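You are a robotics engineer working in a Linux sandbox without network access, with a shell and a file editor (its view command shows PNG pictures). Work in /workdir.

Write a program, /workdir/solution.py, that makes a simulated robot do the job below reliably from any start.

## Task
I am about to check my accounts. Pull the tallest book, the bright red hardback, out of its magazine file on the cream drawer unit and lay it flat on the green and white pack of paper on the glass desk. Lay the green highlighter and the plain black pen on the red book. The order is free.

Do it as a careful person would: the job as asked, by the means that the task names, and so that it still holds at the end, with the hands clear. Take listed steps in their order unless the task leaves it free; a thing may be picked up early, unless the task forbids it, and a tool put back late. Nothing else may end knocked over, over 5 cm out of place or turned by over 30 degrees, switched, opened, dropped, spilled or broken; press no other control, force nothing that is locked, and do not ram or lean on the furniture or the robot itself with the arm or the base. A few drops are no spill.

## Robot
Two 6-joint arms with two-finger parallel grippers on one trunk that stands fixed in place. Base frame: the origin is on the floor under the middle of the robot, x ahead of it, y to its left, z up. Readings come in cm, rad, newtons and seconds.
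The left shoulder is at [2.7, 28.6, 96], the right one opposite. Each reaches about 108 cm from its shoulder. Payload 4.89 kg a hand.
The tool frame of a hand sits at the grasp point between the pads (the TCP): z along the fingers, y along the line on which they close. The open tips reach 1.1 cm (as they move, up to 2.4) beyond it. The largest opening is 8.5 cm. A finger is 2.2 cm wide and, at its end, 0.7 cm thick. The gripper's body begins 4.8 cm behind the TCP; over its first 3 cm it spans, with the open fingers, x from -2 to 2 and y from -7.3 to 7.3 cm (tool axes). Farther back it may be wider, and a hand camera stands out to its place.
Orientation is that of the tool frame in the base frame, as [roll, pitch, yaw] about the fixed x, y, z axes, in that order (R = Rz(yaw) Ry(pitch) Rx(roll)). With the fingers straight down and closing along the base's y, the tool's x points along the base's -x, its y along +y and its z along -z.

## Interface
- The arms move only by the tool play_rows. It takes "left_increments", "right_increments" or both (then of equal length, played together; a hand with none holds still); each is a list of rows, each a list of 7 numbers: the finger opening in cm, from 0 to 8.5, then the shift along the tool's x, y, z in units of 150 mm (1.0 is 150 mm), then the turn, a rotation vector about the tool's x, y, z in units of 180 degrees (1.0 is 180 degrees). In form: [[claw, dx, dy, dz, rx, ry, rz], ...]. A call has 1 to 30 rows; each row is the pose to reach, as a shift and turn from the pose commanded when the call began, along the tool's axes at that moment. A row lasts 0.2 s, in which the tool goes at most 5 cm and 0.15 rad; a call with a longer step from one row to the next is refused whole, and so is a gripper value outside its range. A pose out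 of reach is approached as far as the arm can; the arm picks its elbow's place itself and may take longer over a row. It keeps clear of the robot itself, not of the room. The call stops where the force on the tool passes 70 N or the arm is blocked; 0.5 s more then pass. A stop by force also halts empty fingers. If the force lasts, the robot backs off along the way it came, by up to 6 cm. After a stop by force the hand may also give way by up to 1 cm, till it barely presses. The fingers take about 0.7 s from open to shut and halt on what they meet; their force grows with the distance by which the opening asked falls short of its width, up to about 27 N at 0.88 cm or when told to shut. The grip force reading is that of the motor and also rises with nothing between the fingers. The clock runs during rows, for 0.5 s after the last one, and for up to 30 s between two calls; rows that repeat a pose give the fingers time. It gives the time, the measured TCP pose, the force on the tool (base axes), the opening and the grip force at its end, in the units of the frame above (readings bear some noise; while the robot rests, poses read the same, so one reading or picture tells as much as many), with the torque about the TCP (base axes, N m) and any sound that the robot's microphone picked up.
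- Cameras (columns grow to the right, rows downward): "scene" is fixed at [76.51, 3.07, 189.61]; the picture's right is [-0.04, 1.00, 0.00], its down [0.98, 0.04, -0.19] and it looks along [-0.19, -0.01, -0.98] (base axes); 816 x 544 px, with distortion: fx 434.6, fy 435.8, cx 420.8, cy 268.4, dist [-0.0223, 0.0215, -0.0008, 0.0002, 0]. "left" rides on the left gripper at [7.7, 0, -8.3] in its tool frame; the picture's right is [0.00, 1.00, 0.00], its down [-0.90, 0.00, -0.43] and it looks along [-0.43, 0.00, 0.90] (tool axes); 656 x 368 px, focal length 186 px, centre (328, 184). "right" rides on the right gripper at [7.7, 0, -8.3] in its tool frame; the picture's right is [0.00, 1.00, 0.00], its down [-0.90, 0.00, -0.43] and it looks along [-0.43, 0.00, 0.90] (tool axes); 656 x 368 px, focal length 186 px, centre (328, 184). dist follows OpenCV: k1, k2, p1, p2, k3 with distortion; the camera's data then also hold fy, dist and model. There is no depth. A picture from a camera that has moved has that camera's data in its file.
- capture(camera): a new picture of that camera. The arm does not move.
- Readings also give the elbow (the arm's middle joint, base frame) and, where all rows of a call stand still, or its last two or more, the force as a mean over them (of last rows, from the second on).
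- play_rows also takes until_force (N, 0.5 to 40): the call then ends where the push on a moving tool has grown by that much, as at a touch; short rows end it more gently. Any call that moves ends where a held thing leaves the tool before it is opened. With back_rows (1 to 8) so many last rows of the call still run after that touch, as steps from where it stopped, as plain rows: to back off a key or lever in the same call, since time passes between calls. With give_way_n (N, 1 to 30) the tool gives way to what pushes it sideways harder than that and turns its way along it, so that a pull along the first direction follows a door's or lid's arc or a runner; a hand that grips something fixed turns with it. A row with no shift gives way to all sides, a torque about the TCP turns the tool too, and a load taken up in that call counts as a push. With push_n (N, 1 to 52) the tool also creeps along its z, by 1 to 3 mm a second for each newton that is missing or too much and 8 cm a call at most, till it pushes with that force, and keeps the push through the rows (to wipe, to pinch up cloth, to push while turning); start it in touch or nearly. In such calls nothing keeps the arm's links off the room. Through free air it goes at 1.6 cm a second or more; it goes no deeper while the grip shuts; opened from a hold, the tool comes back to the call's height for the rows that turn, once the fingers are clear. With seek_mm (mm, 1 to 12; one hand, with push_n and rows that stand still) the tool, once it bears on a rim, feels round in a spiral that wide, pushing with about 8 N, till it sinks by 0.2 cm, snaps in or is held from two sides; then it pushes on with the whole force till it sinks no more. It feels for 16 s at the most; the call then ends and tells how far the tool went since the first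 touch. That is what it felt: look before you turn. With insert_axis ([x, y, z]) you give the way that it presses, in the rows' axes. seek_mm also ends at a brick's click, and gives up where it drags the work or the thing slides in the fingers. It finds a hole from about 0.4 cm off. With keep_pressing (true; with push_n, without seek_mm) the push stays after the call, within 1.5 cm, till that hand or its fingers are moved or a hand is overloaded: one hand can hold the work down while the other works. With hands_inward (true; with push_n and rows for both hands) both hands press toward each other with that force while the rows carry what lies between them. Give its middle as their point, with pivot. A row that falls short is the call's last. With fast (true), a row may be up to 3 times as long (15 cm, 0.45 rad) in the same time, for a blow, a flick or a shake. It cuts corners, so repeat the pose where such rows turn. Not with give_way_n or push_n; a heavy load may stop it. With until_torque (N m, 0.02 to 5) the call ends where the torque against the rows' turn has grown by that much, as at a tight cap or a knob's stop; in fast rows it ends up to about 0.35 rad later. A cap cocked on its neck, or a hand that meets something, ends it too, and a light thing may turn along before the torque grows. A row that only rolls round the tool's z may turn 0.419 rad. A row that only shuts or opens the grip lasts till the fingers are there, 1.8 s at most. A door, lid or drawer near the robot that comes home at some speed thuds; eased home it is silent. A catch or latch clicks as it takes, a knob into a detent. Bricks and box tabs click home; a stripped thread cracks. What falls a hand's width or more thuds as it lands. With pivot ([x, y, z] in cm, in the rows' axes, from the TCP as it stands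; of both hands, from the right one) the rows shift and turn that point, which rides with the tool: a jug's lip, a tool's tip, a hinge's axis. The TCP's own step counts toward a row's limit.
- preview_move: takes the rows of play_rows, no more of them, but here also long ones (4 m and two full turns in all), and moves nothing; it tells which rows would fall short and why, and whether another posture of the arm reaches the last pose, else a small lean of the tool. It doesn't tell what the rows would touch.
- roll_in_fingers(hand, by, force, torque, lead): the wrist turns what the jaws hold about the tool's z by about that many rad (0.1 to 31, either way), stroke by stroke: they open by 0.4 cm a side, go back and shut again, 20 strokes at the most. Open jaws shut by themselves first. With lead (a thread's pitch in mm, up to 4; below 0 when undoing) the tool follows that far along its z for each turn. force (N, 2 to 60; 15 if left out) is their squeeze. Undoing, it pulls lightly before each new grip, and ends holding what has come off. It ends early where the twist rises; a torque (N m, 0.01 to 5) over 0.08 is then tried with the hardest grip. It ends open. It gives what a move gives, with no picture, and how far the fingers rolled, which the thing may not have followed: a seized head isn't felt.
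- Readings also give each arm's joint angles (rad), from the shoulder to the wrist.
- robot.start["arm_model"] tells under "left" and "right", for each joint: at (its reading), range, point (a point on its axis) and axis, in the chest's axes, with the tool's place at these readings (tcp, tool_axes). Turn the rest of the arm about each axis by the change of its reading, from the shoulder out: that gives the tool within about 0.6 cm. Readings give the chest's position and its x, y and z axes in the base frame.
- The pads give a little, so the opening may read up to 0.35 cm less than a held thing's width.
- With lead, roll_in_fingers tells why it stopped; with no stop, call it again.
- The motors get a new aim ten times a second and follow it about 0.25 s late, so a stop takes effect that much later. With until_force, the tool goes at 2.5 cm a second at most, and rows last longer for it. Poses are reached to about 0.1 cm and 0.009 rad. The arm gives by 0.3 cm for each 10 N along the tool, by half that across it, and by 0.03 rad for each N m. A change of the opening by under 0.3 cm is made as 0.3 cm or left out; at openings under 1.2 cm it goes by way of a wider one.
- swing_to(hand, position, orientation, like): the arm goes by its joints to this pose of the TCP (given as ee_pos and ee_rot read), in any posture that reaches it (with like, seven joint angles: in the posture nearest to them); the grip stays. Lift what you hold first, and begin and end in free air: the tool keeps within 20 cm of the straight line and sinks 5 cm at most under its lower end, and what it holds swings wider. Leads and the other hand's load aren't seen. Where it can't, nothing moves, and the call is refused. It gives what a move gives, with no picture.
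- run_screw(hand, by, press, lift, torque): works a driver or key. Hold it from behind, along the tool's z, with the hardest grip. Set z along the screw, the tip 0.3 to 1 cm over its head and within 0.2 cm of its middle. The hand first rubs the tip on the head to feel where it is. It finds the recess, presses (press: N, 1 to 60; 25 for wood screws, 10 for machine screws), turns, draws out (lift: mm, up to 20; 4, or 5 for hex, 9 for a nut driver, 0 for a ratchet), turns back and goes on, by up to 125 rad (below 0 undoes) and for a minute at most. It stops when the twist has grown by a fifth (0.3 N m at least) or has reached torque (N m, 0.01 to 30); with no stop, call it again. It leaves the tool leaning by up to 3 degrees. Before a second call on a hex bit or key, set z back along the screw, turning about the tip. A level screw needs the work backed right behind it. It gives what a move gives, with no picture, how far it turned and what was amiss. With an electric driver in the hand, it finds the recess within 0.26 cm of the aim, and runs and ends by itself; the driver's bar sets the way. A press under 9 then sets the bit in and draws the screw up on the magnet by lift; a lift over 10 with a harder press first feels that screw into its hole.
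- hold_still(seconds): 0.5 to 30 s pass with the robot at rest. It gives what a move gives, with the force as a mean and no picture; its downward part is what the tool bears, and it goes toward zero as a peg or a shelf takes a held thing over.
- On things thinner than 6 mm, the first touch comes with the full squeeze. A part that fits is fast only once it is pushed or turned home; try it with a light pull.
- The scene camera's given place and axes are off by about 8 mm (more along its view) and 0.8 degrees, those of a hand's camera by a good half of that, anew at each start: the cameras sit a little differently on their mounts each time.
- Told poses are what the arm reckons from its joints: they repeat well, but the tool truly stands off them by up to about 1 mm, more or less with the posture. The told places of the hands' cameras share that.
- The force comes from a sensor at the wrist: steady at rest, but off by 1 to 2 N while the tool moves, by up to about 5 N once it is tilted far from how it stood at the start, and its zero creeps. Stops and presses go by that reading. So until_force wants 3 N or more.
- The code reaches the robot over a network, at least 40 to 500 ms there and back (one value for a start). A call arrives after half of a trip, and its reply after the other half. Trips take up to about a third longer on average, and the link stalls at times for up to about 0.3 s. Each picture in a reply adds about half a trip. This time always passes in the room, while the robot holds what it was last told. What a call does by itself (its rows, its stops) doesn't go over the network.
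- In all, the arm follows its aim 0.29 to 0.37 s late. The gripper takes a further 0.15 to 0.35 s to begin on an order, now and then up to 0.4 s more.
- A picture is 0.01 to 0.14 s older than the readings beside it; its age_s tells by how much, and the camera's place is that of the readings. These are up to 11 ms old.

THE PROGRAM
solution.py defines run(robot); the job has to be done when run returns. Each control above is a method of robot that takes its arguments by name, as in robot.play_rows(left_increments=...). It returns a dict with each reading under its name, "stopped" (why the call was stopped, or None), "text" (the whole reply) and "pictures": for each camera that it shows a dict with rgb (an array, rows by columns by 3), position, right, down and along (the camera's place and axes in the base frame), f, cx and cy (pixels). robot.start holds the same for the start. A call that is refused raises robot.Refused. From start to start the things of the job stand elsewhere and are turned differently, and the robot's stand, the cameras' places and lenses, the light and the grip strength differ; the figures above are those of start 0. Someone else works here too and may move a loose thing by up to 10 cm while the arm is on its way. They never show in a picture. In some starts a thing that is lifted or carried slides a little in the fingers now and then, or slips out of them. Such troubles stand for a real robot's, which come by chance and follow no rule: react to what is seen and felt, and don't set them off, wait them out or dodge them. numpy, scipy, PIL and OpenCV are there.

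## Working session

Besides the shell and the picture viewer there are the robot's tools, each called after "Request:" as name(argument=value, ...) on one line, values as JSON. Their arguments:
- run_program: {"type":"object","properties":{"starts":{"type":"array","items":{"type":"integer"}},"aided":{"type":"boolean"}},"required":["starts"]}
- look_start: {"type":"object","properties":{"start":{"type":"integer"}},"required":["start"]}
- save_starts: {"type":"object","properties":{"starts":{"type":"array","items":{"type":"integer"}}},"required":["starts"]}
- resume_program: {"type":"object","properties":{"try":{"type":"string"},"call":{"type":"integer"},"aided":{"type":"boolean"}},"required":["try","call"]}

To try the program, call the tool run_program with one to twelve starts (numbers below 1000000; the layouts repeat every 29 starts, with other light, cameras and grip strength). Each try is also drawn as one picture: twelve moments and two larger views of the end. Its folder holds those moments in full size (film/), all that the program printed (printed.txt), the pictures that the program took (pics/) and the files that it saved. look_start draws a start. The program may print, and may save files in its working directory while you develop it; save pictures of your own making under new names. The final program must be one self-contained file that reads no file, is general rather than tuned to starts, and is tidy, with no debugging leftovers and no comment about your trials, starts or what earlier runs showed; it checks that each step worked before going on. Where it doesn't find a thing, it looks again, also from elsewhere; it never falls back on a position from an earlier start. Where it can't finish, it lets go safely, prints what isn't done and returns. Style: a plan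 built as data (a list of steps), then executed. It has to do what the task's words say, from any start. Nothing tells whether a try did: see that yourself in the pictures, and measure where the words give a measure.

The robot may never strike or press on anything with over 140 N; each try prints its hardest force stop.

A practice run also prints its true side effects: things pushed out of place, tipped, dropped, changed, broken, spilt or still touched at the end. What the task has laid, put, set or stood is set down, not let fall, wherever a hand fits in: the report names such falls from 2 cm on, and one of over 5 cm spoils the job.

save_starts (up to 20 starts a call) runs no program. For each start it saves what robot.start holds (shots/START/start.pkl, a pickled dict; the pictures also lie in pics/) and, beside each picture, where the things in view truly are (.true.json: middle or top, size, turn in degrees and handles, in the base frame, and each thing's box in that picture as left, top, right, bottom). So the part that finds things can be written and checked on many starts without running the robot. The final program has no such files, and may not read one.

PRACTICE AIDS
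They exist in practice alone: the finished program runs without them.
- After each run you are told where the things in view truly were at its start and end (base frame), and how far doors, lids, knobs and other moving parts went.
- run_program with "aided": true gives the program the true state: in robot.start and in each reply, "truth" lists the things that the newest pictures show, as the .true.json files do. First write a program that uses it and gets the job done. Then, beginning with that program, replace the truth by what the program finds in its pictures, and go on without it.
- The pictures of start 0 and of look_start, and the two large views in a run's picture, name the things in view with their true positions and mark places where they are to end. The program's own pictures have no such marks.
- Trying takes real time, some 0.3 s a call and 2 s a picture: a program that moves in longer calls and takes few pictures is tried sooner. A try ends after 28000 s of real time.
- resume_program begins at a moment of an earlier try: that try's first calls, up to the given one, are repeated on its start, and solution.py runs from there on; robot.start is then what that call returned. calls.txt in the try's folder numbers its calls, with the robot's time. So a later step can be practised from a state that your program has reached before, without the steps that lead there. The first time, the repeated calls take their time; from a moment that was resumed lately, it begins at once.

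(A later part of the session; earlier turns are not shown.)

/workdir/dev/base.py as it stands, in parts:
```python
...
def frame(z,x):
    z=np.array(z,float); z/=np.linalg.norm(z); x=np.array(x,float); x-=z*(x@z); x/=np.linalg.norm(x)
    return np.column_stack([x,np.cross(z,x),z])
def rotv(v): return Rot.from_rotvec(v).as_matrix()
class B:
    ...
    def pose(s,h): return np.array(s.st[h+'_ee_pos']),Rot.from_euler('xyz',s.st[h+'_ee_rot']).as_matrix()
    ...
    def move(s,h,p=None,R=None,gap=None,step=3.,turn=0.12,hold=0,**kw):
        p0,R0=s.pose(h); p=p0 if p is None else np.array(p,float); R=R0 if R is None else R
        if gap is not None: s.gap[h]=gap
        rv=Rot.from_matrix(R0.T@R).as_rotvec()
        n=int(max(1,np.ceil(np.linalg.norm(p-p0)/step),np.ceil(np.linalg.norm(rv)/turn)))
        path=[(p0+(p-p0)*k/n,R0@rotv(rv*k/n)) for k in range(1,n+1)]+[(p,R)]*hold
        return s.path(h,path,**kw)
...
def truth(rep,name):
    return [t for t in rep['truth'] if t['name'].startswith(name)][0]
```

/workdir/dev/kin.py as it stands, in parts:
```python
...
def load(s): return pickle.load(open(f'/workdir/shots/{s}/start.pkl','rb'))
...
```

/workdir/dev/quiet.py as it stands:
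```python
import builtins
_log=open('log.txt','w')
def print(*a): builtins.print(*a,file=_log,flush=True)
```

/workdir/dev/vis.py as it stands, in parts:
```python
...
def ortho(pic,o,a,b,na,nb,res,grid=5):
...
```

Request:
run_program(starts=[1,2,4,5,6,7,8,9,10,11], aided=true)

```text
start 1: the program ran to its end; ended at 70 s after 43 calls; force stops 0; side effects: none; picture: runs/008_start1/film.png
truly, at the start (base frame, cm): red hardback notebook middle [89.0, -2.8, 86.4], turned 0.0 degrees; ream of paper middle [53.2, 13.9, 82.6], turned -90.0 degrees; plain black pen middle [65.3, -11.3, 69.7], turned 82.0 degrees; highlighter middle [75.1, 7.3, 80.8], turned 158.0 degrees
truly, at the end (base frame, cm): red hardback notebook middle [53.2, 10.7, 86.0], turned 180.0 degrees; ream of paper middle [53.2, 13.9, 82.6], turned -90.0 degrees; plain black pen middle [65.3, -11.3, 69.7], turned 82.0 degrees; highlighter middle [75.1, 7.3, 80.8], turned 158.0 degrees; red hardback notebook cover middle [52.9, 10.7, 86.7], turned to -0.0 degrees (shut 0.0, open 185.0); white notebook middle [89.3, -8.3, 84.3], turned 0.0 degrees; lilac notebook middle [89.1, -4.9, 85.0], turned -1.0 degrees; small brown notebook middle [86.4, -17.4, 80.5], turned 0.0 degrees; black hardback notebook middle [86.7, -15.4, 80.6], turned 0.0 degrees; red diary middle [88.2, -12.9, 82.1], turned 0.0 degrees; black hardback notebook cover middle [87.0, -16.0, 80.6], turned to -0.0 degrees (shut 0.0, open 185.0); lilac notebook cover middle [89.8, -5.9, 84.8], turned to 0.0 degrees (shut 0.0, open 180.0); pink exercise book middle [88.2, -14.0, 81.7], turned 0.0 degrees; pink exercise book cover middle [88.3, -14.2, 81.8], turned to -0.0 degrees (shut 0.0, open 185.0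); red diary cover middle [88.5, -13.7, 82.1], turned to -0.0 degrees (shut 0.0, open 185.0); white notebook cover middle [89.9, -9.3, 84.4], turned to 0.0 degrees (shut 0.0, open 180.0)
truly, parts that move: red hardback notebook cover turns from 0 (shut) to 185 (open) degrees: -0 at the start, -0 to -0 on the way, -0 at the end; maroon notebook cover turns from 0 (shut) to 180 (open) degrees: 0 at the start, 0 to 0 on the way, 0 at the end; lilac notebook cover turns from 0 (shut) to 180 (open) degrees: 0 at the start, 0 to 0 on the way, 0 at the end; white notebook cover turns from 0 (shut) to 180 (open) degrees: 0 at the start, 0 to 0 on the way, 0 at the end; red diary cover turns from 0 (shut) to 185 (open) degrees: -0 at the start, -0 to -0 on the way, -0 at the end; pink exercise book cover turns from 0 (shut) to 185 (open) degrees: -0 at the start, -0 to -0 on the way, -0 at the end; tablet cover turns from 0 (shut) to 180 (open) degrees: -0 at the start, -0 to -0 on the way, -0 at the end; black hardback notebook cover turns from 0 (shut) to 185 (open) degrees: -0 at the start, -0 to -0 on the way, -0 at the end

start 2: the program ran to its end; ended at 65 s after 43 calls; force stops 0; side effects: none; picture: runs/008_start2/film.png
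truly, at the start (base frame, cm): red hardback notebook middle [89.0, -12.8, 86.4], turned 0.0 degrees; ream of paper middle [52.3, 7.5, 82.6], turned -82.0 degrees; plain black pen middle [63.4, -16.7, 69.7], turned -65.0 degrees; highlighter middle [73.0, -5.5, 80.8], turned 172.0 degrees
truly, at the end (base frame, cm): red hardback notebook middle [52.8, 5.7, 86.0], turned -171.0 degrees; ream of paper middle [52.3, 7.5, 82.6], turned -82.0 degrees; plain black pen middle [63.4, -16.7, 69.7], turned -65.0 degrees; highlighter middle [73.0, -5.5, 80.8], turned 172.0 degrees; red hardback notebook cover middle [52.5, 5.6, 86.7], turned to -0.0 degrees (shut 0.0, open 185.0); lilac notebook middle [89.1, -14.9, 85.0], turned -1.0 degrees; maroon notebook middle [89.4, -11.1, 84.9], turned 0.0 degrees; plastic folder middle [89.2, -10.3, 85.1], turned 0.0 degrees; white notebook middle [89.3, -18.3, 84.3], turned 0.0 degrees; lilac notebook cover middle [89.8, -15.9, 84.8], turned to 0.0 degrees (shut 0.0, open 180.0); black hardback notebook middle [86.7, -25.4, 80.6], turned 0.0 degrees; maroon notebook cover middle [89.8, -11.7, 85.0], turned to 0.0 degrees (shut 0.0, open 180.0); small brown notebook middle [86.4, -27.4, 80.5], turned 0.0 degrees; red diary middle [88.2, -23.0, 82.1], turned 0.0 degrees; black hardback notebook cover middle [87.0, -26.0, 80.6], turned to -0.0 degrees (shut 0.0, open 185.0); pink exercise book middle [88.2, -24.0, 81.7], turned 0.0 degrees
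truly, parts that move: red hardback notebook cover turns from 0 (shut) to 185 (open) degrees: -0 at the start, -0 to -0 on the way, -0 at the end; maroon notebook cover turns from 0 (shut) to 180 (open) degrees: 0 at the start, 0 to 0 on the way, 0 at the end; lilac notebook cover turns from 0 (shut) to 180 (open) degrees: 0 at the start, 0 to 0 on the way, 0 at the end; white notebook cover turns from 0 (shut) to 180 (open) degrees: 0 at the start, 0 to 0 on the way, 0 at the end; red diary cover turns from 0 (shut) to 185 (open) degrees: -0 at the start, -0 to -0 on the way, -0 at the end; pink exercise book cover turns from 0 (shut) to 185 (open) degrees: -0 at the start, -0 to -0 on the way, -0 at the end; tablet cover turns from 0 (shut) to 180 (open) degrees: -0 at the start, -0 to -0 on the way, -0 at the end; top drawer slides from 0 (shut) to 300 (open) mm: 0 at the start, 0 to 0 on the way, 0 at the end

start 4: the program ran to its end; ended at 73 s after 43 calls; force stops 0; side effects: none; picture: runs/008_start4/film.png
truly, at the start (base frame, cm): red hardback notebook middle [94.0, -2.8, 86.4], turned 0.0 degrees; ream of paper middle [55.0, 23.0, 82.6], turned 0.0 degrees; plain black pen middle [70.9, -8.6, 69.7], turned -141.0 degrees; highlighter middle [86.0, 7.4, 80.8], turned -72.0 degrees
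truly, at the end (base frame, cm): red hardback notebook middle [52.2, 23.0, 86.0], turned 90.0 degrees; ream of paper middle [55.0, 23.0, 82.6], turned 0.0 degrees; plain black pen middle [70.9, -8.6, 69.7], turned -141.0 degrees; highlighter middle [86.0, 7.4, 80.8], turned -72.0 degrees; red hardback notebook cover middle [52.1, 23.3, 86.7], turned to -0.0 degrees (shut 0.0, open 185.0)
truly, parts that move: red hardback notebook cover turns from 0 (shut) to 185 (open) degrees: -0 at the start, -0 to -0 on the way, -0 at the end; maroon notebook cover turns from 0 (shut) to 180 (open) degrees: 0 at the start, 0 to 0 on the way, 0 at the end; lilac notebook cover turns from 0 (shut) to 180 (open) degrees: 0 at the start, 0 to 0 on the way, 0 at the end; white notebook cover turns from 0 (shut) to 180 (open) degrees: 0 at the start, 0 to 0 on the way, 0 at the end; red diary cover turns from 0 (shut) to 185 (open) degrees: -0 at the start, -0 to -0 on the way, -0 at the end; pink exercise book cover turns from 0 (shut) to 185 (open) degrees: -0 at the start, -0 to -0 on the way, -0 at the end; tablet cover turns from 0 (shut) to 180 (open) degrees: -0 at the start, -0 to -0 on the way, -0 at the end; yellow order book cover turns from 0 (shut) to 185 (open) degrees: -0 at the start, -0 to -0 on the way, -0 at the end

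start 5: the program ran to its end; ended at 66 s after 43 calls; force stops 0; side effects: none; picture: runs/008_start5/film.png
truly, at the start (base frame, cm): red hardback notebook middle [94.0, -2.8, 86.4], turned 0.0 degrees; ream of paper middle [55.0, 23.0, 82.6], turned 0.0 degrees; plain black pen middle [74.0, -12.9, 69.7], turned 157.0 degrees; highlighter middle [82.7, 14.5, 80.8], turned 117.0 degrees
truly, at the end (base frame, cm): red hardback notebook middle [52.2, 22.8, 86.0], turned 90.0 degrees; ream of paper middle [55.0, 23.0, 82.6], turned 0.0 degrees; plain black pen middle [74.0, -12.9, 69.7], turned 157.0 degrees; highlighter middle [82.7, 14.5, 80.8], turned 117.0 degrees; red hardback notebook cover middle [52.1, 23.1, 86.7], turned to -0.0 degrees (shut 0.0, open 185.0)
truly, parts that move: red hardback notebook cover turns from 0 (shut) to 185 (open) degrees: -0 at the start, -0 to -0 on the way, -0 at the end; maroon notebook cover turns from 0 (shut) to 180 (open) degrees: 0 at the start, 0 to 0 on the way, 0 at the end; lilac notebook cover turns from 0 (shut) to 180 (open) degrees: 0 at the start, 0 to 0 on the way, 0 at the end; white notebook cover turns from 0 (shut) to 180 (open) degrees: 0 at the start, 0 to 0 on the way, 0 at the end; red diary cover turns from 0 (shut) to 185 (open) degrees: -0 at the start, -0 to -0 on the way, -0 at the end; pink exercise book cover turns from 0 (shut) to 185 (open) degrees: -0 at the start, -0 to -0 on the way, -0 at the end; tablet cover turns from 0 (shut) to 180 (open) degrees: -0 at the start, -0 to -0 on the way, -0 at the end; yellow order book cover turns from 0 (shut) to 185 (open) degrees: -0 at the start, -0 to -0 on the way, -0 at the end

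start 6: the program ran to its end; ended at 72 s after 43 calls; force stops 0; side effects: none; picture: runs/008_start6/film.png
truly, at the start (base frame, cm): red hardback notebook middle [94.0, -12.8, 86.4], turned 0.0 degrees; ream of paper middle [55.0, 13.0, 82.6], turned 0.0 degrees; plain black pen middle [72.5, -12.6, 69.7], turned -82.0 degrees; highlighter middle [81.4, -2.9, 80.8], turned 121.0 degrees; computer mouse middle [68.0, 42.0, 82.2], turned -82.0 degrees
truly, at the end (base frame, cm): red hardback notebook middle [52.2, 12.7, 86.0], turned 90.0 degrees; ream of paper middle [55.0, 13.0, 82.6], turned 0.0 degrees; plain black pen middle [72.5, -12.6, 69.7], turned -82.0 degrees; highlighter middle [81.4, -2.9, 80.8], turned 121.0 degrees; red hardback notebook cover middle [52.1, 13.0, 86.7], turned to -0.0 degrees (shut 0.0, open 185.0)
truly, parts that move: red hardback notebook cover turns from 0 (shut) to 185 (open) degrees: -0 at the start, -0 to -0 on the way, -0 at the end; lilac notebook cover turns from 0 (shut) to 180 (open) degrees: 0 at the start, 0 to 0 on the way, 0 at the end; white notebook cover turns from 0 (shut) to 180 (open) degrees: 0 at the start, 0 to 0 on the way, 0 at the end; red diary cover turns from 0 (shut) to 185 (open) degrees: -0 at the start, -0 to -0 on the way, -0 at the end; pink exercise book cover turns from 0 (shut) to 185 (open) degrees: -0 at the start, -0 to -0 on the way, -0 at the end; tablet cover turns from 0 (shut) to 180 (open) degrees: -0 at the start, -0 to -0 on the way, -0 at the end; maroon notebook cover turns from 0 (shut) to 180 (open) degrees: 0 at the start, 0 to 0 on the way, 0 at the end; yellow order book cover turns from 0 (shut) to 185 (open) degrees: -0 at the start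, -0 to -0 on the way, -0 at the end

start 7: the program ran to its end; ended at 69 s after 43 calls; force stops 0; side effects: none; picture: runs/008_start7/film.png
truly, at the start (base frame, cm): red hardback notebook middle [94.0, -12.8, 86.4], turned 0.0 degrees; ream of paper middle [56.5, 11.5, 82.6], turned 91.0 degrees; plain black pen middle [71.8, -20.7, 69.7], turned -56.0 degrees; highlighter middle [80.6, 2.4, 80.8], turned 16.0 degrees
truly, at the end (base frame, cm): red hardback notebook middle [57.2, 8.4, 86.0], turned -179.0 degrees; ream of paper middle [56.5, 11.5, 82.6], turned 91.0 degrees; plain black pen middle [71.8, -20.7, 69.7], turned -56.0 degrees; highlighter middle [80.6, 2.4, 80.8], turned 16.0 degrees; red hardback notebook cover middle [56.8, 8.3, 86.7], turned to -0.0 degrees (shut 0.0, open 185.0); lilac notebook middle [94.1, -14.9, 85.0], turned -1.0 degrees; plastic folder middle [94.2, -10.3, 85.1], turned 0.0 degrees; maroon notebook middle [94.4, -11.1, 84.9], turned 0.0 degrees; maroon notebook cover middle [94.8, -11.7, 85.0], turned to 0.0 degrees (shut 0.0, open 180.0); white notebook middle [94.3, -18.3, 84.3], turned 0.0 degrees; lilac notebook cover middle [94.8, -15.9, 84.8], turned to 0.0 degrees (shut 0.0, open 180.0); white notebook cover middle [94.9, -19.3, 84.4], turned to 0.0 degrees (shut 0.0, open 180.0); red diary middle [93.2, -23.0, 82.1], turned 0.0 degrees; black hardback notebook middle [91.7, -25.5, 80.6], turned 0.0 degrees; small brown notebook middle [91.4, -27.4, 80.5], turned 0.0 degrees; pink exercise book middle [93.2, -24.0, 81.7], turned 0.0 degrees
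truly, parts that move: red hardback notebook cover turns from 0 (shut) to 185 (open) degrees: -0 at the start, -0 to -0 on the way, -0 at the end; maroon notebook cover turns from 0 (shut) to 180 (open) degrees: 0 at the start, 0 to 0 on the way, 0 at the end; lilac notebook cover turns from 0 (shut) to 180 (open) degrees: 0 at the start, 0 to 0 on the way, 0 at the end; white notebook cover turns from 0 (shut) to 180 (open) degrees: 0 at the start, 0 to 0 on the way, 0 at the end; red diary cover turns from 0 (shut) to 185 (open) degrees: -0 at the start, -0 to -0 on the way, -0 at the end; pink exercise book cover turns from 0 (shut) to 185 (open) degrees: -0 at the start, -0 to -0 on the way, -0 at the end; tablet cover turns from 0 (shut) to 180 (open) degrees: -0 at the start, -0 to -0 on the way, -0 at the end; yellow order book cover turns from 0 (shut) to 185 (open) degrees: -0 at the start, -0 to -0 on the way, -0 at the end

start 8: the program ran to its end; ended at 72 s after 43 calls; force stops 0; side effects: none; picture: runs/008_start8/film.png
truly, at the start (base frame, cm): red hardback notebook middle [89.0, -7.8, 86.4], turned 0.0 degrees; ream of paper middle [50.0, 18.0, 82.6], turned 0.0 degrees; plain black pen middle [66.2, -11.6, 69.7], turned 37.0 degrees; highlighter middle [74.3, 2.7, 80.8], turned 151.0 degrees
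truly, at the end (base frame, cm): red hardback notebook middle [47.2, 17.9, 86.0], turned 90.0 degrees; ream of paper middle [50.0, 18.0, 82.6], turned 0.0 degrees; plain black pen middle [66.2, -11.6, 69.7], turned 37.0 degrees; highlighter middle [74.3, 2.7, 80.8], turned 151.0 degrees; red hardback notebook cover middle [47.1, 18.2, 86.7], turned to -0.0 degrees (shut 0.0, open 185.0)
truly, parts that move: red hardback notebook cover turns from 0 (shut) to 185 (open) degrees: -0 at the start, -0 to 0.5 on the way, -0 at the end; maroon notebook cover turns from 0 (shut) to 180 (open) degrees: 0 at the start, 0 to 0 on the way, 0 at the end; lilac notebook cover turns from 0 (shut) to 180 (open) degrees: 0 at the start, 0 to 0 on the way, 0 at the end; white notebook cover turns from 0 (shut) to 180 (open) degrees: 0 at the start, 0 to 0 on the way, 0 at the end; red diary cover turns from 0 (shut) to 185 (open) degrees: -0 at the start, -0 to -0 on the way, -0 at the end; pink exercise book cover turns from 0 (shut) to 185 (open) degrees: -0 at the start, -0 to -0 on the way, -0 at the end; tablet cover turns from 0 (shut) to 180 (open) degrees: -0 at the start, -0 to -0 on the way, -0 at the end; yellow order book cover turns from 0 (shut) to 185 (open) degrees: -0 at the start, -0 to -0 on the way, -0 at the end

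start 9: the program ran to its end; ended at 60 s after 43 calls; force stops 0; side effects: none; picture: runs/008_start9/film.png
truly, at the start (base frame, cm): red hardback notebook middle [89.0, -7.8, 86.4], turned 0.0 degrees; ream of paper middle [50.0, 6.3, 82.6], turned 179.0 degrees; plain black pen middle [70.6, -7.5, 69.7], turned -87.0 degrees; highlighter middle [81.1, 11.1, 80.8], turned -104.0 degrees
truly, at the end (base frame, cm): red hardback notebook middle [47.2, 6.2, 86.0], turned 89.0 degrees; ream of paper middle [50.0, 6.3, 82.6], turned 179.0 degrees; plain black pen middle [70.6, -7.5, 69.7], turned -87.0 degrees; highlighter middle [81.1, 11.1, 80.8], turned -104.0 degrees; red hardback notebook cover middle [47.1, 6.5, 86.7], turned to -0.0 degrees (shut 0.0, open 185.0)
truly, parts that move: red hardback notebook cover turns from 0 (shut) to 185 (open) degrees: -0 at the start, -0 to -0 on the way, -0 at the end; maroon notebook cover turns from 0 (shut) to 180 (open) degrees: 0 at the start, 0 to 0 on the way, 0 at the end; lilac notebook cover turns from 0 (shut) to 180 (open) degrees: 0 at the start, 0 to 0 on the way, 0 at the end; white notebook cover turns from 0 (shut) to 180 (open) degrees: 0 at the start, 0 to 0 on the way, 0 at the end; red diary cover turns from 0 (shut) to 185 (open) degrees: -0 at the start, -0 to -0 on the way, -0 at the end; pink exercise book cover turns from 0 (shut) to 185 (open) degrees: -0 at the start, -0 to -0 on the way, -0 at the end; tablet cover turns from 0 (shut) to 180 (open) degrees: -0 at the start, -0 to -0 on the way, -0 at the end; yellow order book cover turns from 0 (shut) to 185 (open) degrees: -0 at the start, -0 to -0 on the way, -0 at the end

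start 10: the program ran to its end; ended at 71 s after 43 calls; force stops 0; side effects: none; picture: runs/008_start10/film.png
truly, at the start (base frame, cm): red hardback notebook middle [94.0, -12.8, 86.4], turned 0.0 degrees; ream of paper middle [55.0, 13.0, 82.6], turned 0.0 degrees; plain black pen middle [72.9, -11.3, 69.7], turned -143.0 degrees; highlighter middle [71.0, -3.5, 80.8], turned 142.0 degrees
truly, at the end (base frame, cm): red hardback notebook middle [52.4, 12.9, 86.0], turned 90.0 degrees; ream of paper middle [55.0, 13.0, 82.6], turned 0.0 degrees; plain black pen middle [72.9, -11.3, 69.7], turned -143.0 degrees; highlighter middle [71.0, -3.5, 80.8], turned 142.0 degrees; red hardback notebook cover middle [52.3, 13.2, 86.7], turned to -0.0 degrees (shut 0.0, open 185.0)
truly, parts that move: red hardback notebook cover turns from 0 (shut) to 185 (open) degrees: -0 at the start, -0 to -0 on the way, -0 at the end; maroon notebook cover turns from 0 (shut) to 180 (open) degrees: 0 at the start, 0 to 0 on the way, 0 at the end; lilac notebook cover turns from 0 (shut) to 180 (open) degrees: 0 at the start, 0 to 0 on the way, 0 at the end; white notebook cover turns from 0 (shut) to 180 (open) degrees: 0 at the start, 0 to 0 on the way, 0 at the end; red diary cover turns from 0 (shut) to 185 (open) degrees: -0 at the start, -0 to -0 on the way, -0 at the end; pink exercise book cover turns from 0 (shut) to 185 (open) degrees: -0 at the start, -0 to -0 on the way, -0 at the end; tablet cover turns from 0 (shut) to 180 (open) degrees: -0 at the start, -0 to -0 on the way, -0 at the end; yellow order book cover turns from 0 (shut) to 185 (open) degrees: -0 at the start, -0 to -0 on the way, -0 at the end

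start 11: the program ran to its end; ended at 75 s after 43 calls; force stops 0; side effects: none; picture: runs/008_start11/film.png
truly, at the start (base frame, cm): red hardback notebook middle [89.0, -12.8, 86.4], turned 0.0 degrees; ream of paper middle [50.0, 13.0, 82.6], turned 0.0 degrees; plain black pen middle [67.1, -13.1, 69.7], turned 93.0 degrees; highlighter middle [64.0, -4.7, 80.8], turned -20.0 degrees
truly, at the end (base frame, cm): red hardback notebook middle [47.7, 12.9, 86.0], turned 90.0 degrees; ream of paper middle [50.0, 13.0, 82.6], turned 0.0 degrees; plain black pen middle [67.1, -13.1, 69.7], turned 93.0 degrees; highlighter middle [64.0, -4.7, 80.8], turned -20.0 degrees; red hardback notebook cover middle [47.6, 13.2, 86.7], turned to -0.0 degrees (shut 0.0, open 185.0)
truly, parts that move: red hardback notebook cover turns from 0 (shut) to 185 (open) degrees: -0 at the start, -0 to -0 on the way, -0 at the end; maroon notebook cover turns from 0 (shut) to 180 (open) degrees: 0 at the start, 0 to 0 on the way, 0 at the end; lilac notebook cover turns from 0 (shut) to 180 (open) degrees: 0 at the start, 0 to 0 on the way, 0 at the end; white notebook cover turns from 0 (shut) to 180 (open) degrees: 0 at the start, 0 to 0 on the way, 0 at the end; red diary cover turns from 0 (shut) to 185 (open) degrees: -0 at the start, -0 to -0 on the way, -0 at the end; pink exercise book cover turns from 0 (shut) to 185 (open) degrees: -0 at the start, -0 to -0 on the way, -0 at the end; tablet cover turns from 0 (shut) to 180 (open) degrees: -0 at the start, -0 to -0 on the way, -0 at the end; yellow order book cover turns from 0 (shut) to 185 (open) degrees: -0 at the start, -0 to -0 on the way, -0 at the end
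```

```bash
cd /workdir/runs; for s in 1 2 4 5 6 7 8 9 10 11; do echo "== $s $(grep -m1 'gap 1.[56]' 008_start$s/log.txt | sed 's/.*gap/gap/;s/q .*//')"; grep -E '^    (c|d|f|h) ' 008_start$s/log.txt | sed -E "s/\('ream.*//; s/\[\('red ', //; s/, None\),//" | tr '\n' ' '; echo; grep -E '^(move|hinge)' 008_start$s/log.txt | grep -v 'None$' | sed 's/.*\] stopped/stopped/' | cut -c1-90 | grep -v 'as much as'; done
```

```text
== 1 gap 1.59 31.2 
    c [62.1, -2.9, 105.5], 0.0, 90, [88.4, 122.7]      d [53.2, 8.9, 102.4], 135.0, 90, [85.2, 119.5]      f [53.2, 8.9, 102.3], 135.0, 90, [85.2, 119.5]      h [53.3, 22.8, 103.2], -180.0, 73, [86.5, 119.9]  
== 2 gap 1.56 41.4 
    c [62.0, -12.8, 105.4], 0.0, 90, [88.2, 122.6]      d [53.1, 2.3, 102.4], 135.0, 90, [85.2, 119.7]      f [53.2, 2.2, 102.4], 135.0, 90, [85.2, 119.5]      h [51.4, 16.9, 101.8], -172.0, 73, [85.2, 118.5]  
== 4 gap 1.55 40.3 
    c [67.0, -3.1, 105.4], 0.0, 90, [88.2, 122.7]      d [55.1, 23.1, 102.4], 90.0, 90, [85.2, 119.5]      f [55.0, 23.0, 102.3], 90.0, 90, [85.2, 119.5]      h [64.1, 22.9, 103.2], 90.0, 73, [86.6, 119.8]  
== 5 gap 1.59 25.5 
    c [67.0, -2.8, 105.5], 0.0, 90, [88.4, 122.7]      d [54.9, 22.9, 102.4], 90.0, 90, [85.2, 119.6]      f [55.0, 22.7, 102.4], 90.0, 90, [85.2, 119.5]      h [64.1, 22.7, 103.1], 90.0, 73, [86.5, 119.7]  
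== 6 gap 1.55 42.2 
    c [66.9, -12.9, 104.9], 0.0, 90, [87.7, 122.2]      d [54.7, 12.9, 102.5], 91.0, 90, [85.2, 119.7]      f [54.8, 12.7, 102.4], 91.0, 90, [85.2, 119.5]      h [64.0, 12.7, 103.2], 91.0, 73, [86.6, 119.8]  
== 7 gap 1.6 23.8 
    c [66.8, -12.8, 105.0], 0.0, 90, [87.7, 122.3]      d [56.8, 6.4, 102.5], 135.0, 90, [85.2, 119.8]      f [57.0, 6.2, 102.3], 135.0, 90, [85.2, 119.5]      h [56.9, 20.6, 103.2], -179.0, 73, [86.5, 119.8]  
== 8 gap 1.56 38.3 
    c [61.9, -7.9, 105.6], 0.0, 90, [88.4, 122.7]      d [49.9, 17.9, 102.4], 90.0, 90, [85.2, 119.5]      f [49.9, 17.9, 102.4], 90.0, 90, [85.2, 119.5]      h [59.2, 17.9, 103.2], 90.0, 72, [86.7, 119.8]  
== 9 gap 1.6 33.7 
    c [62.0, -7.7, 105.6], 0.0, 90, [88.5, 122.8]      d [49.9, 6.3, 102.4], 89.0, 90, [85.2, 119.6]      f [49.9, 6.2, 102.4], 89.0, 90, [85.2, 119.5]      h [59.1, 6.1, 103.2], 89.0, 72, [86.6, 119.8]  
== 10 gap 1.55 41.9 
    c [67.0, -13.0, 105.6], 0.0, 90, [88.4, 122.8]      d [54.9, 13.0, 102.4], 91.0, 90, [85.2, 119.6]      f [54.9, 12.9, 102.4], 91.0, 90, [85.2, 119.5]      h [64.1, 13.0, 103.2], 91.0, 73, [86.6, 119.8]  
== 11 gap 1.55 41.3 
    c [62.0, -12.9, 105.6], 0.0, 90, [88.5, 122.8]      d [50.0, 13.0, 102.4], 90.0, 90, [85.2, 119.6]      f [50.0, 12.9, 102.4], 90.0, 90, [85.2, 119.5]      h [59.2, 13.0, 103.2], 90.0, 73, [86.5, 119.8]  
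```

```bash
cd /workdir/dev; python3 - <<'E'
from vis import *
from kin import load
import json
ims=[]
for s in range(12):
    d=load(s); t=[x for x in json.load(open(f'../shots/{s}/pics/000_scene.true.json'))['things'] if x['name'].startswith('ream')][0]
    y=np.radians(t['yaw']); a=np.array([np.cos(y),np.sin(y),0]); b=np.array([np.sin(y),-np.cos(y),0])
    o=np.r_[t['centre'][:2],85.2]-17*a-13*b
    im=ortho(d['pictures']['left'],o,a,b,34,26,.1,0); cv2.rectangle(im,(20,24),(320,236),(0,0,255),1); ims.append(im)
A=np.vstack([np.hstack(ims[i:i+4]) for i in range(0,12,4)])
f=[load(s)['pictures']['right']['rgb'][208:368,158:498,::-1] for s in range(8)]
cv2.imwrite('../v/a.jpg',np.vstack([A]+[np.hstack(f[i:i+4]) for i in (0,4)]))
print([ (load(s)['pictures']['right']['f'],load(s)['pictures']['right']['cx'],'dist' in load(s)['pictures']['right'],load(s)['pictures']['right']['rgb'].shape[0],load(s)['pictures']['scene']['f'],load(s)['pictures']['scene']['rgb'].shape[0]) for s in range(12)])
E
```

```text
[(186.1, 328.0, False, 368, 434.6, 544), (186.1, 328.0, False, 368, 420.9, 544), (186.1, 328.0, False, 368, 361.9, 544), (186.1, 328.0, False, 368, 428.3, 544), (186.1, 328.0, False, 368, 374.8, 544), (186.1, 328.0, False, 368, 718.3, 544), (186.1, 328.0, False, 368, 658.0, 544), (186.1, 328.0, False, 368, 436.9, 544), (186.1, 328.0, False, 368, 550.1, 544), (186.1, 328.0, False, 368, 637.5, 544), (186.1, 328.0, False, 368, 718.3, 544), (186.1, 328.0, False, 368, 453.5, 544)]
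```

View /workdir/v/a.jpg

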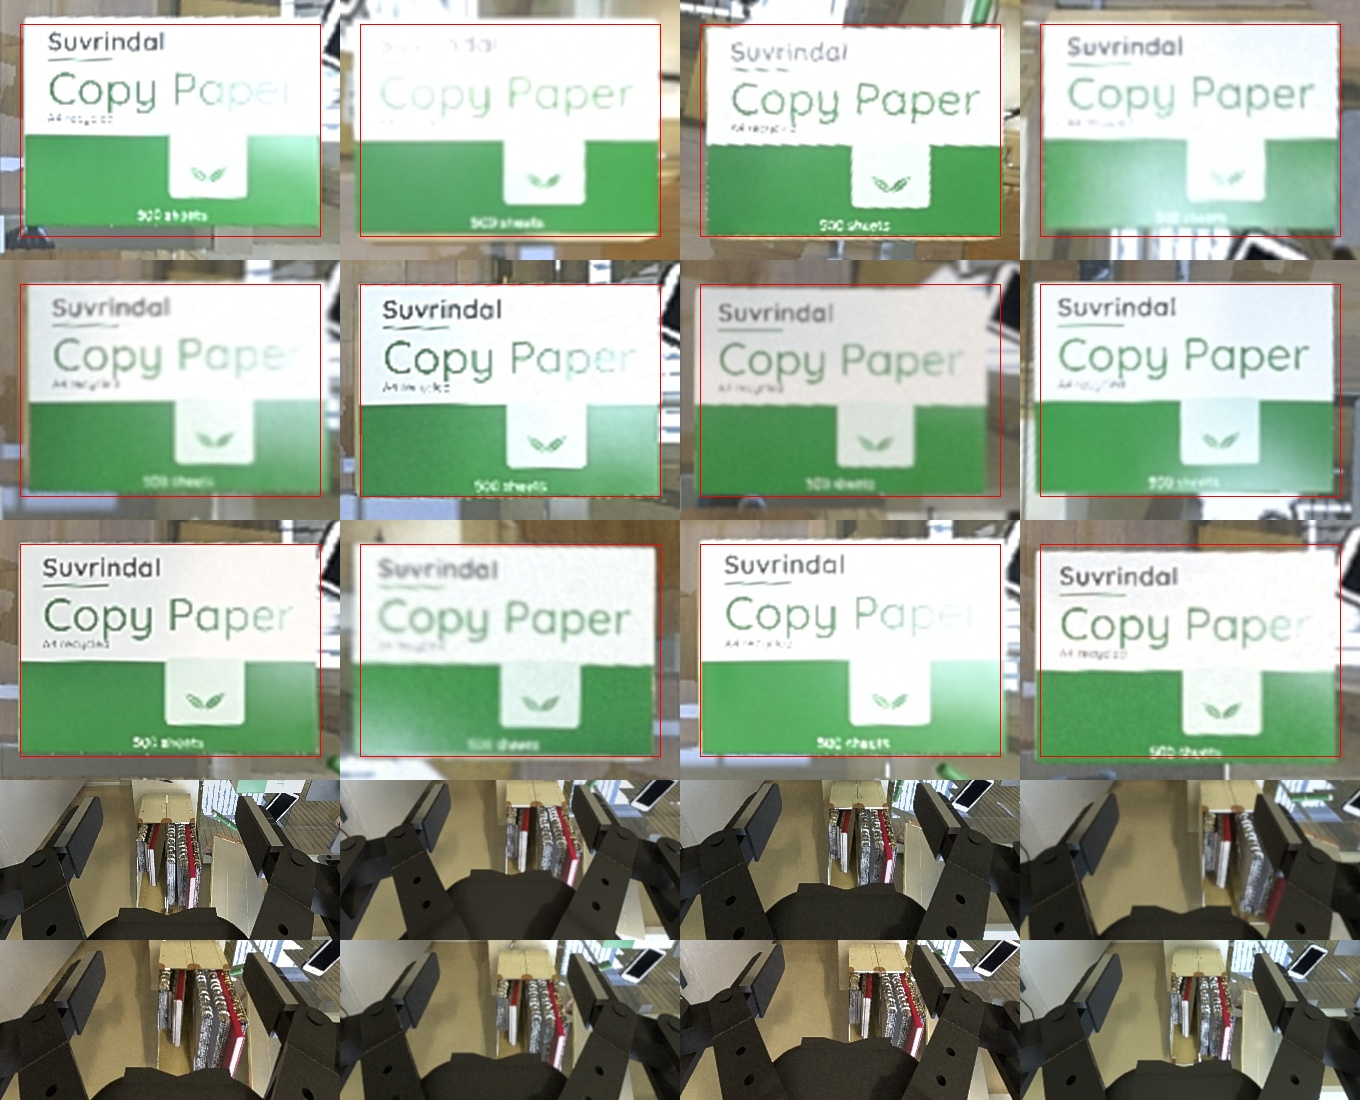

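```bash
cd /workdir/dev; python3 - <<'E'
from kin import *
np.set_printoptions(precision=2,suppress=True)
for s in range(16):
    d=load(s); o=[]
    for h in ('right','left'):
        R=Rot.from_euler('xyz',d[h+'_ee_rot']).as_matrix(); p=d['pictures'][h]
        o+=[R.T@(p['position']-d[h+'_ee_pos']),R.T@p['along'],d[h+'_finger_gap']]
    print(s,*o)
E
```

```text
0 [ 7.61 -0.02 -8.24] [-0.43 -0.    0.9 ] 8.53 [ 7.67 -0.04 -8.27] [-0.43 -0.    0.9 ] 8.53
1 [ 7.6   0.03 -8.17] [-0.43 -0.    0.9 ] 8.51 [ 7.63 -0.01 -8.28] [-0.43 -0.    0.9 ] 8.51
2 [ 7.64 -0.   -8.25] [-0.43 -0.    0.9 ] 8.52 [ 7.7  -0.03 -8.28] [-0.43 -0.    0.9 ] 8.52
3 [ 7.59  0.   -8.22] [-0.43  0.    0.9 ] 8.53 [ 7.69 -0.05 -8.29] [-0.43  0.    0.9 ] 8.53
4 [ 7.7   0.12 -8.22] [-0.43 -0.    0.9 ] 8.53 [ 7.64  0.03 -8.31] [-0.43 -0.    0.9 ] 8.53
5 [ 7.66  0.1  -8.2 ] [-0.43 -0.    0.9 ] 8.52 [ 7.63  0.05 -8.3 ] [-0.43 -0.    0.9 ] 8.52
6 [ 7.6   0.01 -8.22] [-0.43 -0.    0.9 ] 8.53 [ 7.79 -0.05 -8.22] [-0.43 -0.    0.9 ] 8.53
7 [ 7.71 -0.07 -8.23] [-0.43 -0.    0.9 ] 8.5 [ 7.72  0.03 -8.28] [-0.43 -0.    0.9 ] 8.5
8 [ 7.77  0.03 -8.23] [-0.43 -0.    0.9 ] 8.52 [ 7.67  0.06 -8.27] [-0.43  0.    0.9 ] 8.52
9 [ 7.62  0.06 -8.27] [-0.43  0.    0.9 ] 8.52 [ 7.66 -0.01 -8.29] [-0.43 -0.    0.9 ] 8.52
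10 [ 7.75 -0.04 -8.24] [-0.43  0.    0.9 ] 8.53 [ 7.71 -0.04 -8.31] [-0.43  0.    0.9 ] 8.53
11 [ 7.68 -0.07 -8.23] [-0.43  0.    0.9 ] 8.51 [ 7.74 -0.02 -8.27] [-0.43  0.    0.9 ] 8.51
12 [ 7.7   0.08 -8.24] [-0.43 -0.    0.9 ] 8.51 [ 7.64 -0.01 -8.3 ] [-0.43 -0.    0.9 ] 8.51
13 [ 7.7   0.03 -8.24] [-0.43  0.    0.9 ] 8.52 [ 7.67 -0.02 -8.27] [-0.43  0.    0.9 ] 8.52
14 [ 7.72  0.06 -8.22] [-0.43  0.    0.9 ] 8.53 [ 7.62  0.06 -8.3 ] [-0.43  0.    0.9 ] 8.53
15 [ 7.7  -0.07 -8.22] [-0.43 -0.    0.9 ] 8.53 [ 7.73  0.04 -8.26] [-0.43 -0.    0.9 ] 8.53
```

```bash
cd /workdir/dev; cat > e5.py <<'E'
UP=np.array([0,0,1.])
def hd(a): return np.array([np.cos(np.radians(a)),np.sin(np.radians(a)),0])
def aim(yaw,th,roll=0):
    u=hd(yaw); t=np.radians(th); R=frame(np.sin(t)*u-np.cos(t)*UP, -(np.cos(t)*u+np.sin(t)*UP))
    return rotv(u*np.radians(roll))@R
def run(robot):
    b=B(robot); out={'start':robot.start}
    def cap(h,tag): out[tag]=robot.capture(camera=h); out[tag]['pose']=b.pose(h)
    for h,s in(('left',-1),('right',1)):
        b.move(h,[42,-32*s,125],aim(0,0),step=4.5,turn=.14)
    for k,(p,R) in enumerate([((45,32,112),aim(20,25)),((50,22,122),aim(-35,-20)),((48,45,116),aim(-80,10))]):
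        b.move('left',p,R,step=4.5,turn=.14); cap('left','L%d'%k)
    b.move('left',[42,58,122],aim(-80,15),step=4.5,turn=.14); cap('left','L3')
    for k,(p,R) in enumerate([((50,-22,116),aim(75,10)),((52,5,120),aim(35,-20)),((55,-22,122),aim(10,20)),((58,2,122),aim(-15,20))]):
        b.move('right',p,R,step=4.5,turn=.14); cap('right','R%d'%k)
    c=np.array(truth(robot.start,'red hard')['centre'])
    b.move('right',[c[0]-14,c[1],116],aim(0,40),step=4.5,turn=.14); cap('right','book')
    for n,z in(('highl',100),('plain',90)):
        t=truth(robot.start,n); p=np.array(t['centre'])
        b.move('right',[60,-8,112],aim(0,0),step=4.5,turn=.14)
        b.move('right',[min(p[0]-8,c[0]-25),p[1],z+4],aim(0,0),step=4.5,turn=.14); cap('right',n)
    out['scene']=robot.capture(camera='scene')
    pickle.dump(out,open('data.pkl','wb'))
E
cat quiet.py base.py e5.py > ../solution.py
```

```text
(no output)
```

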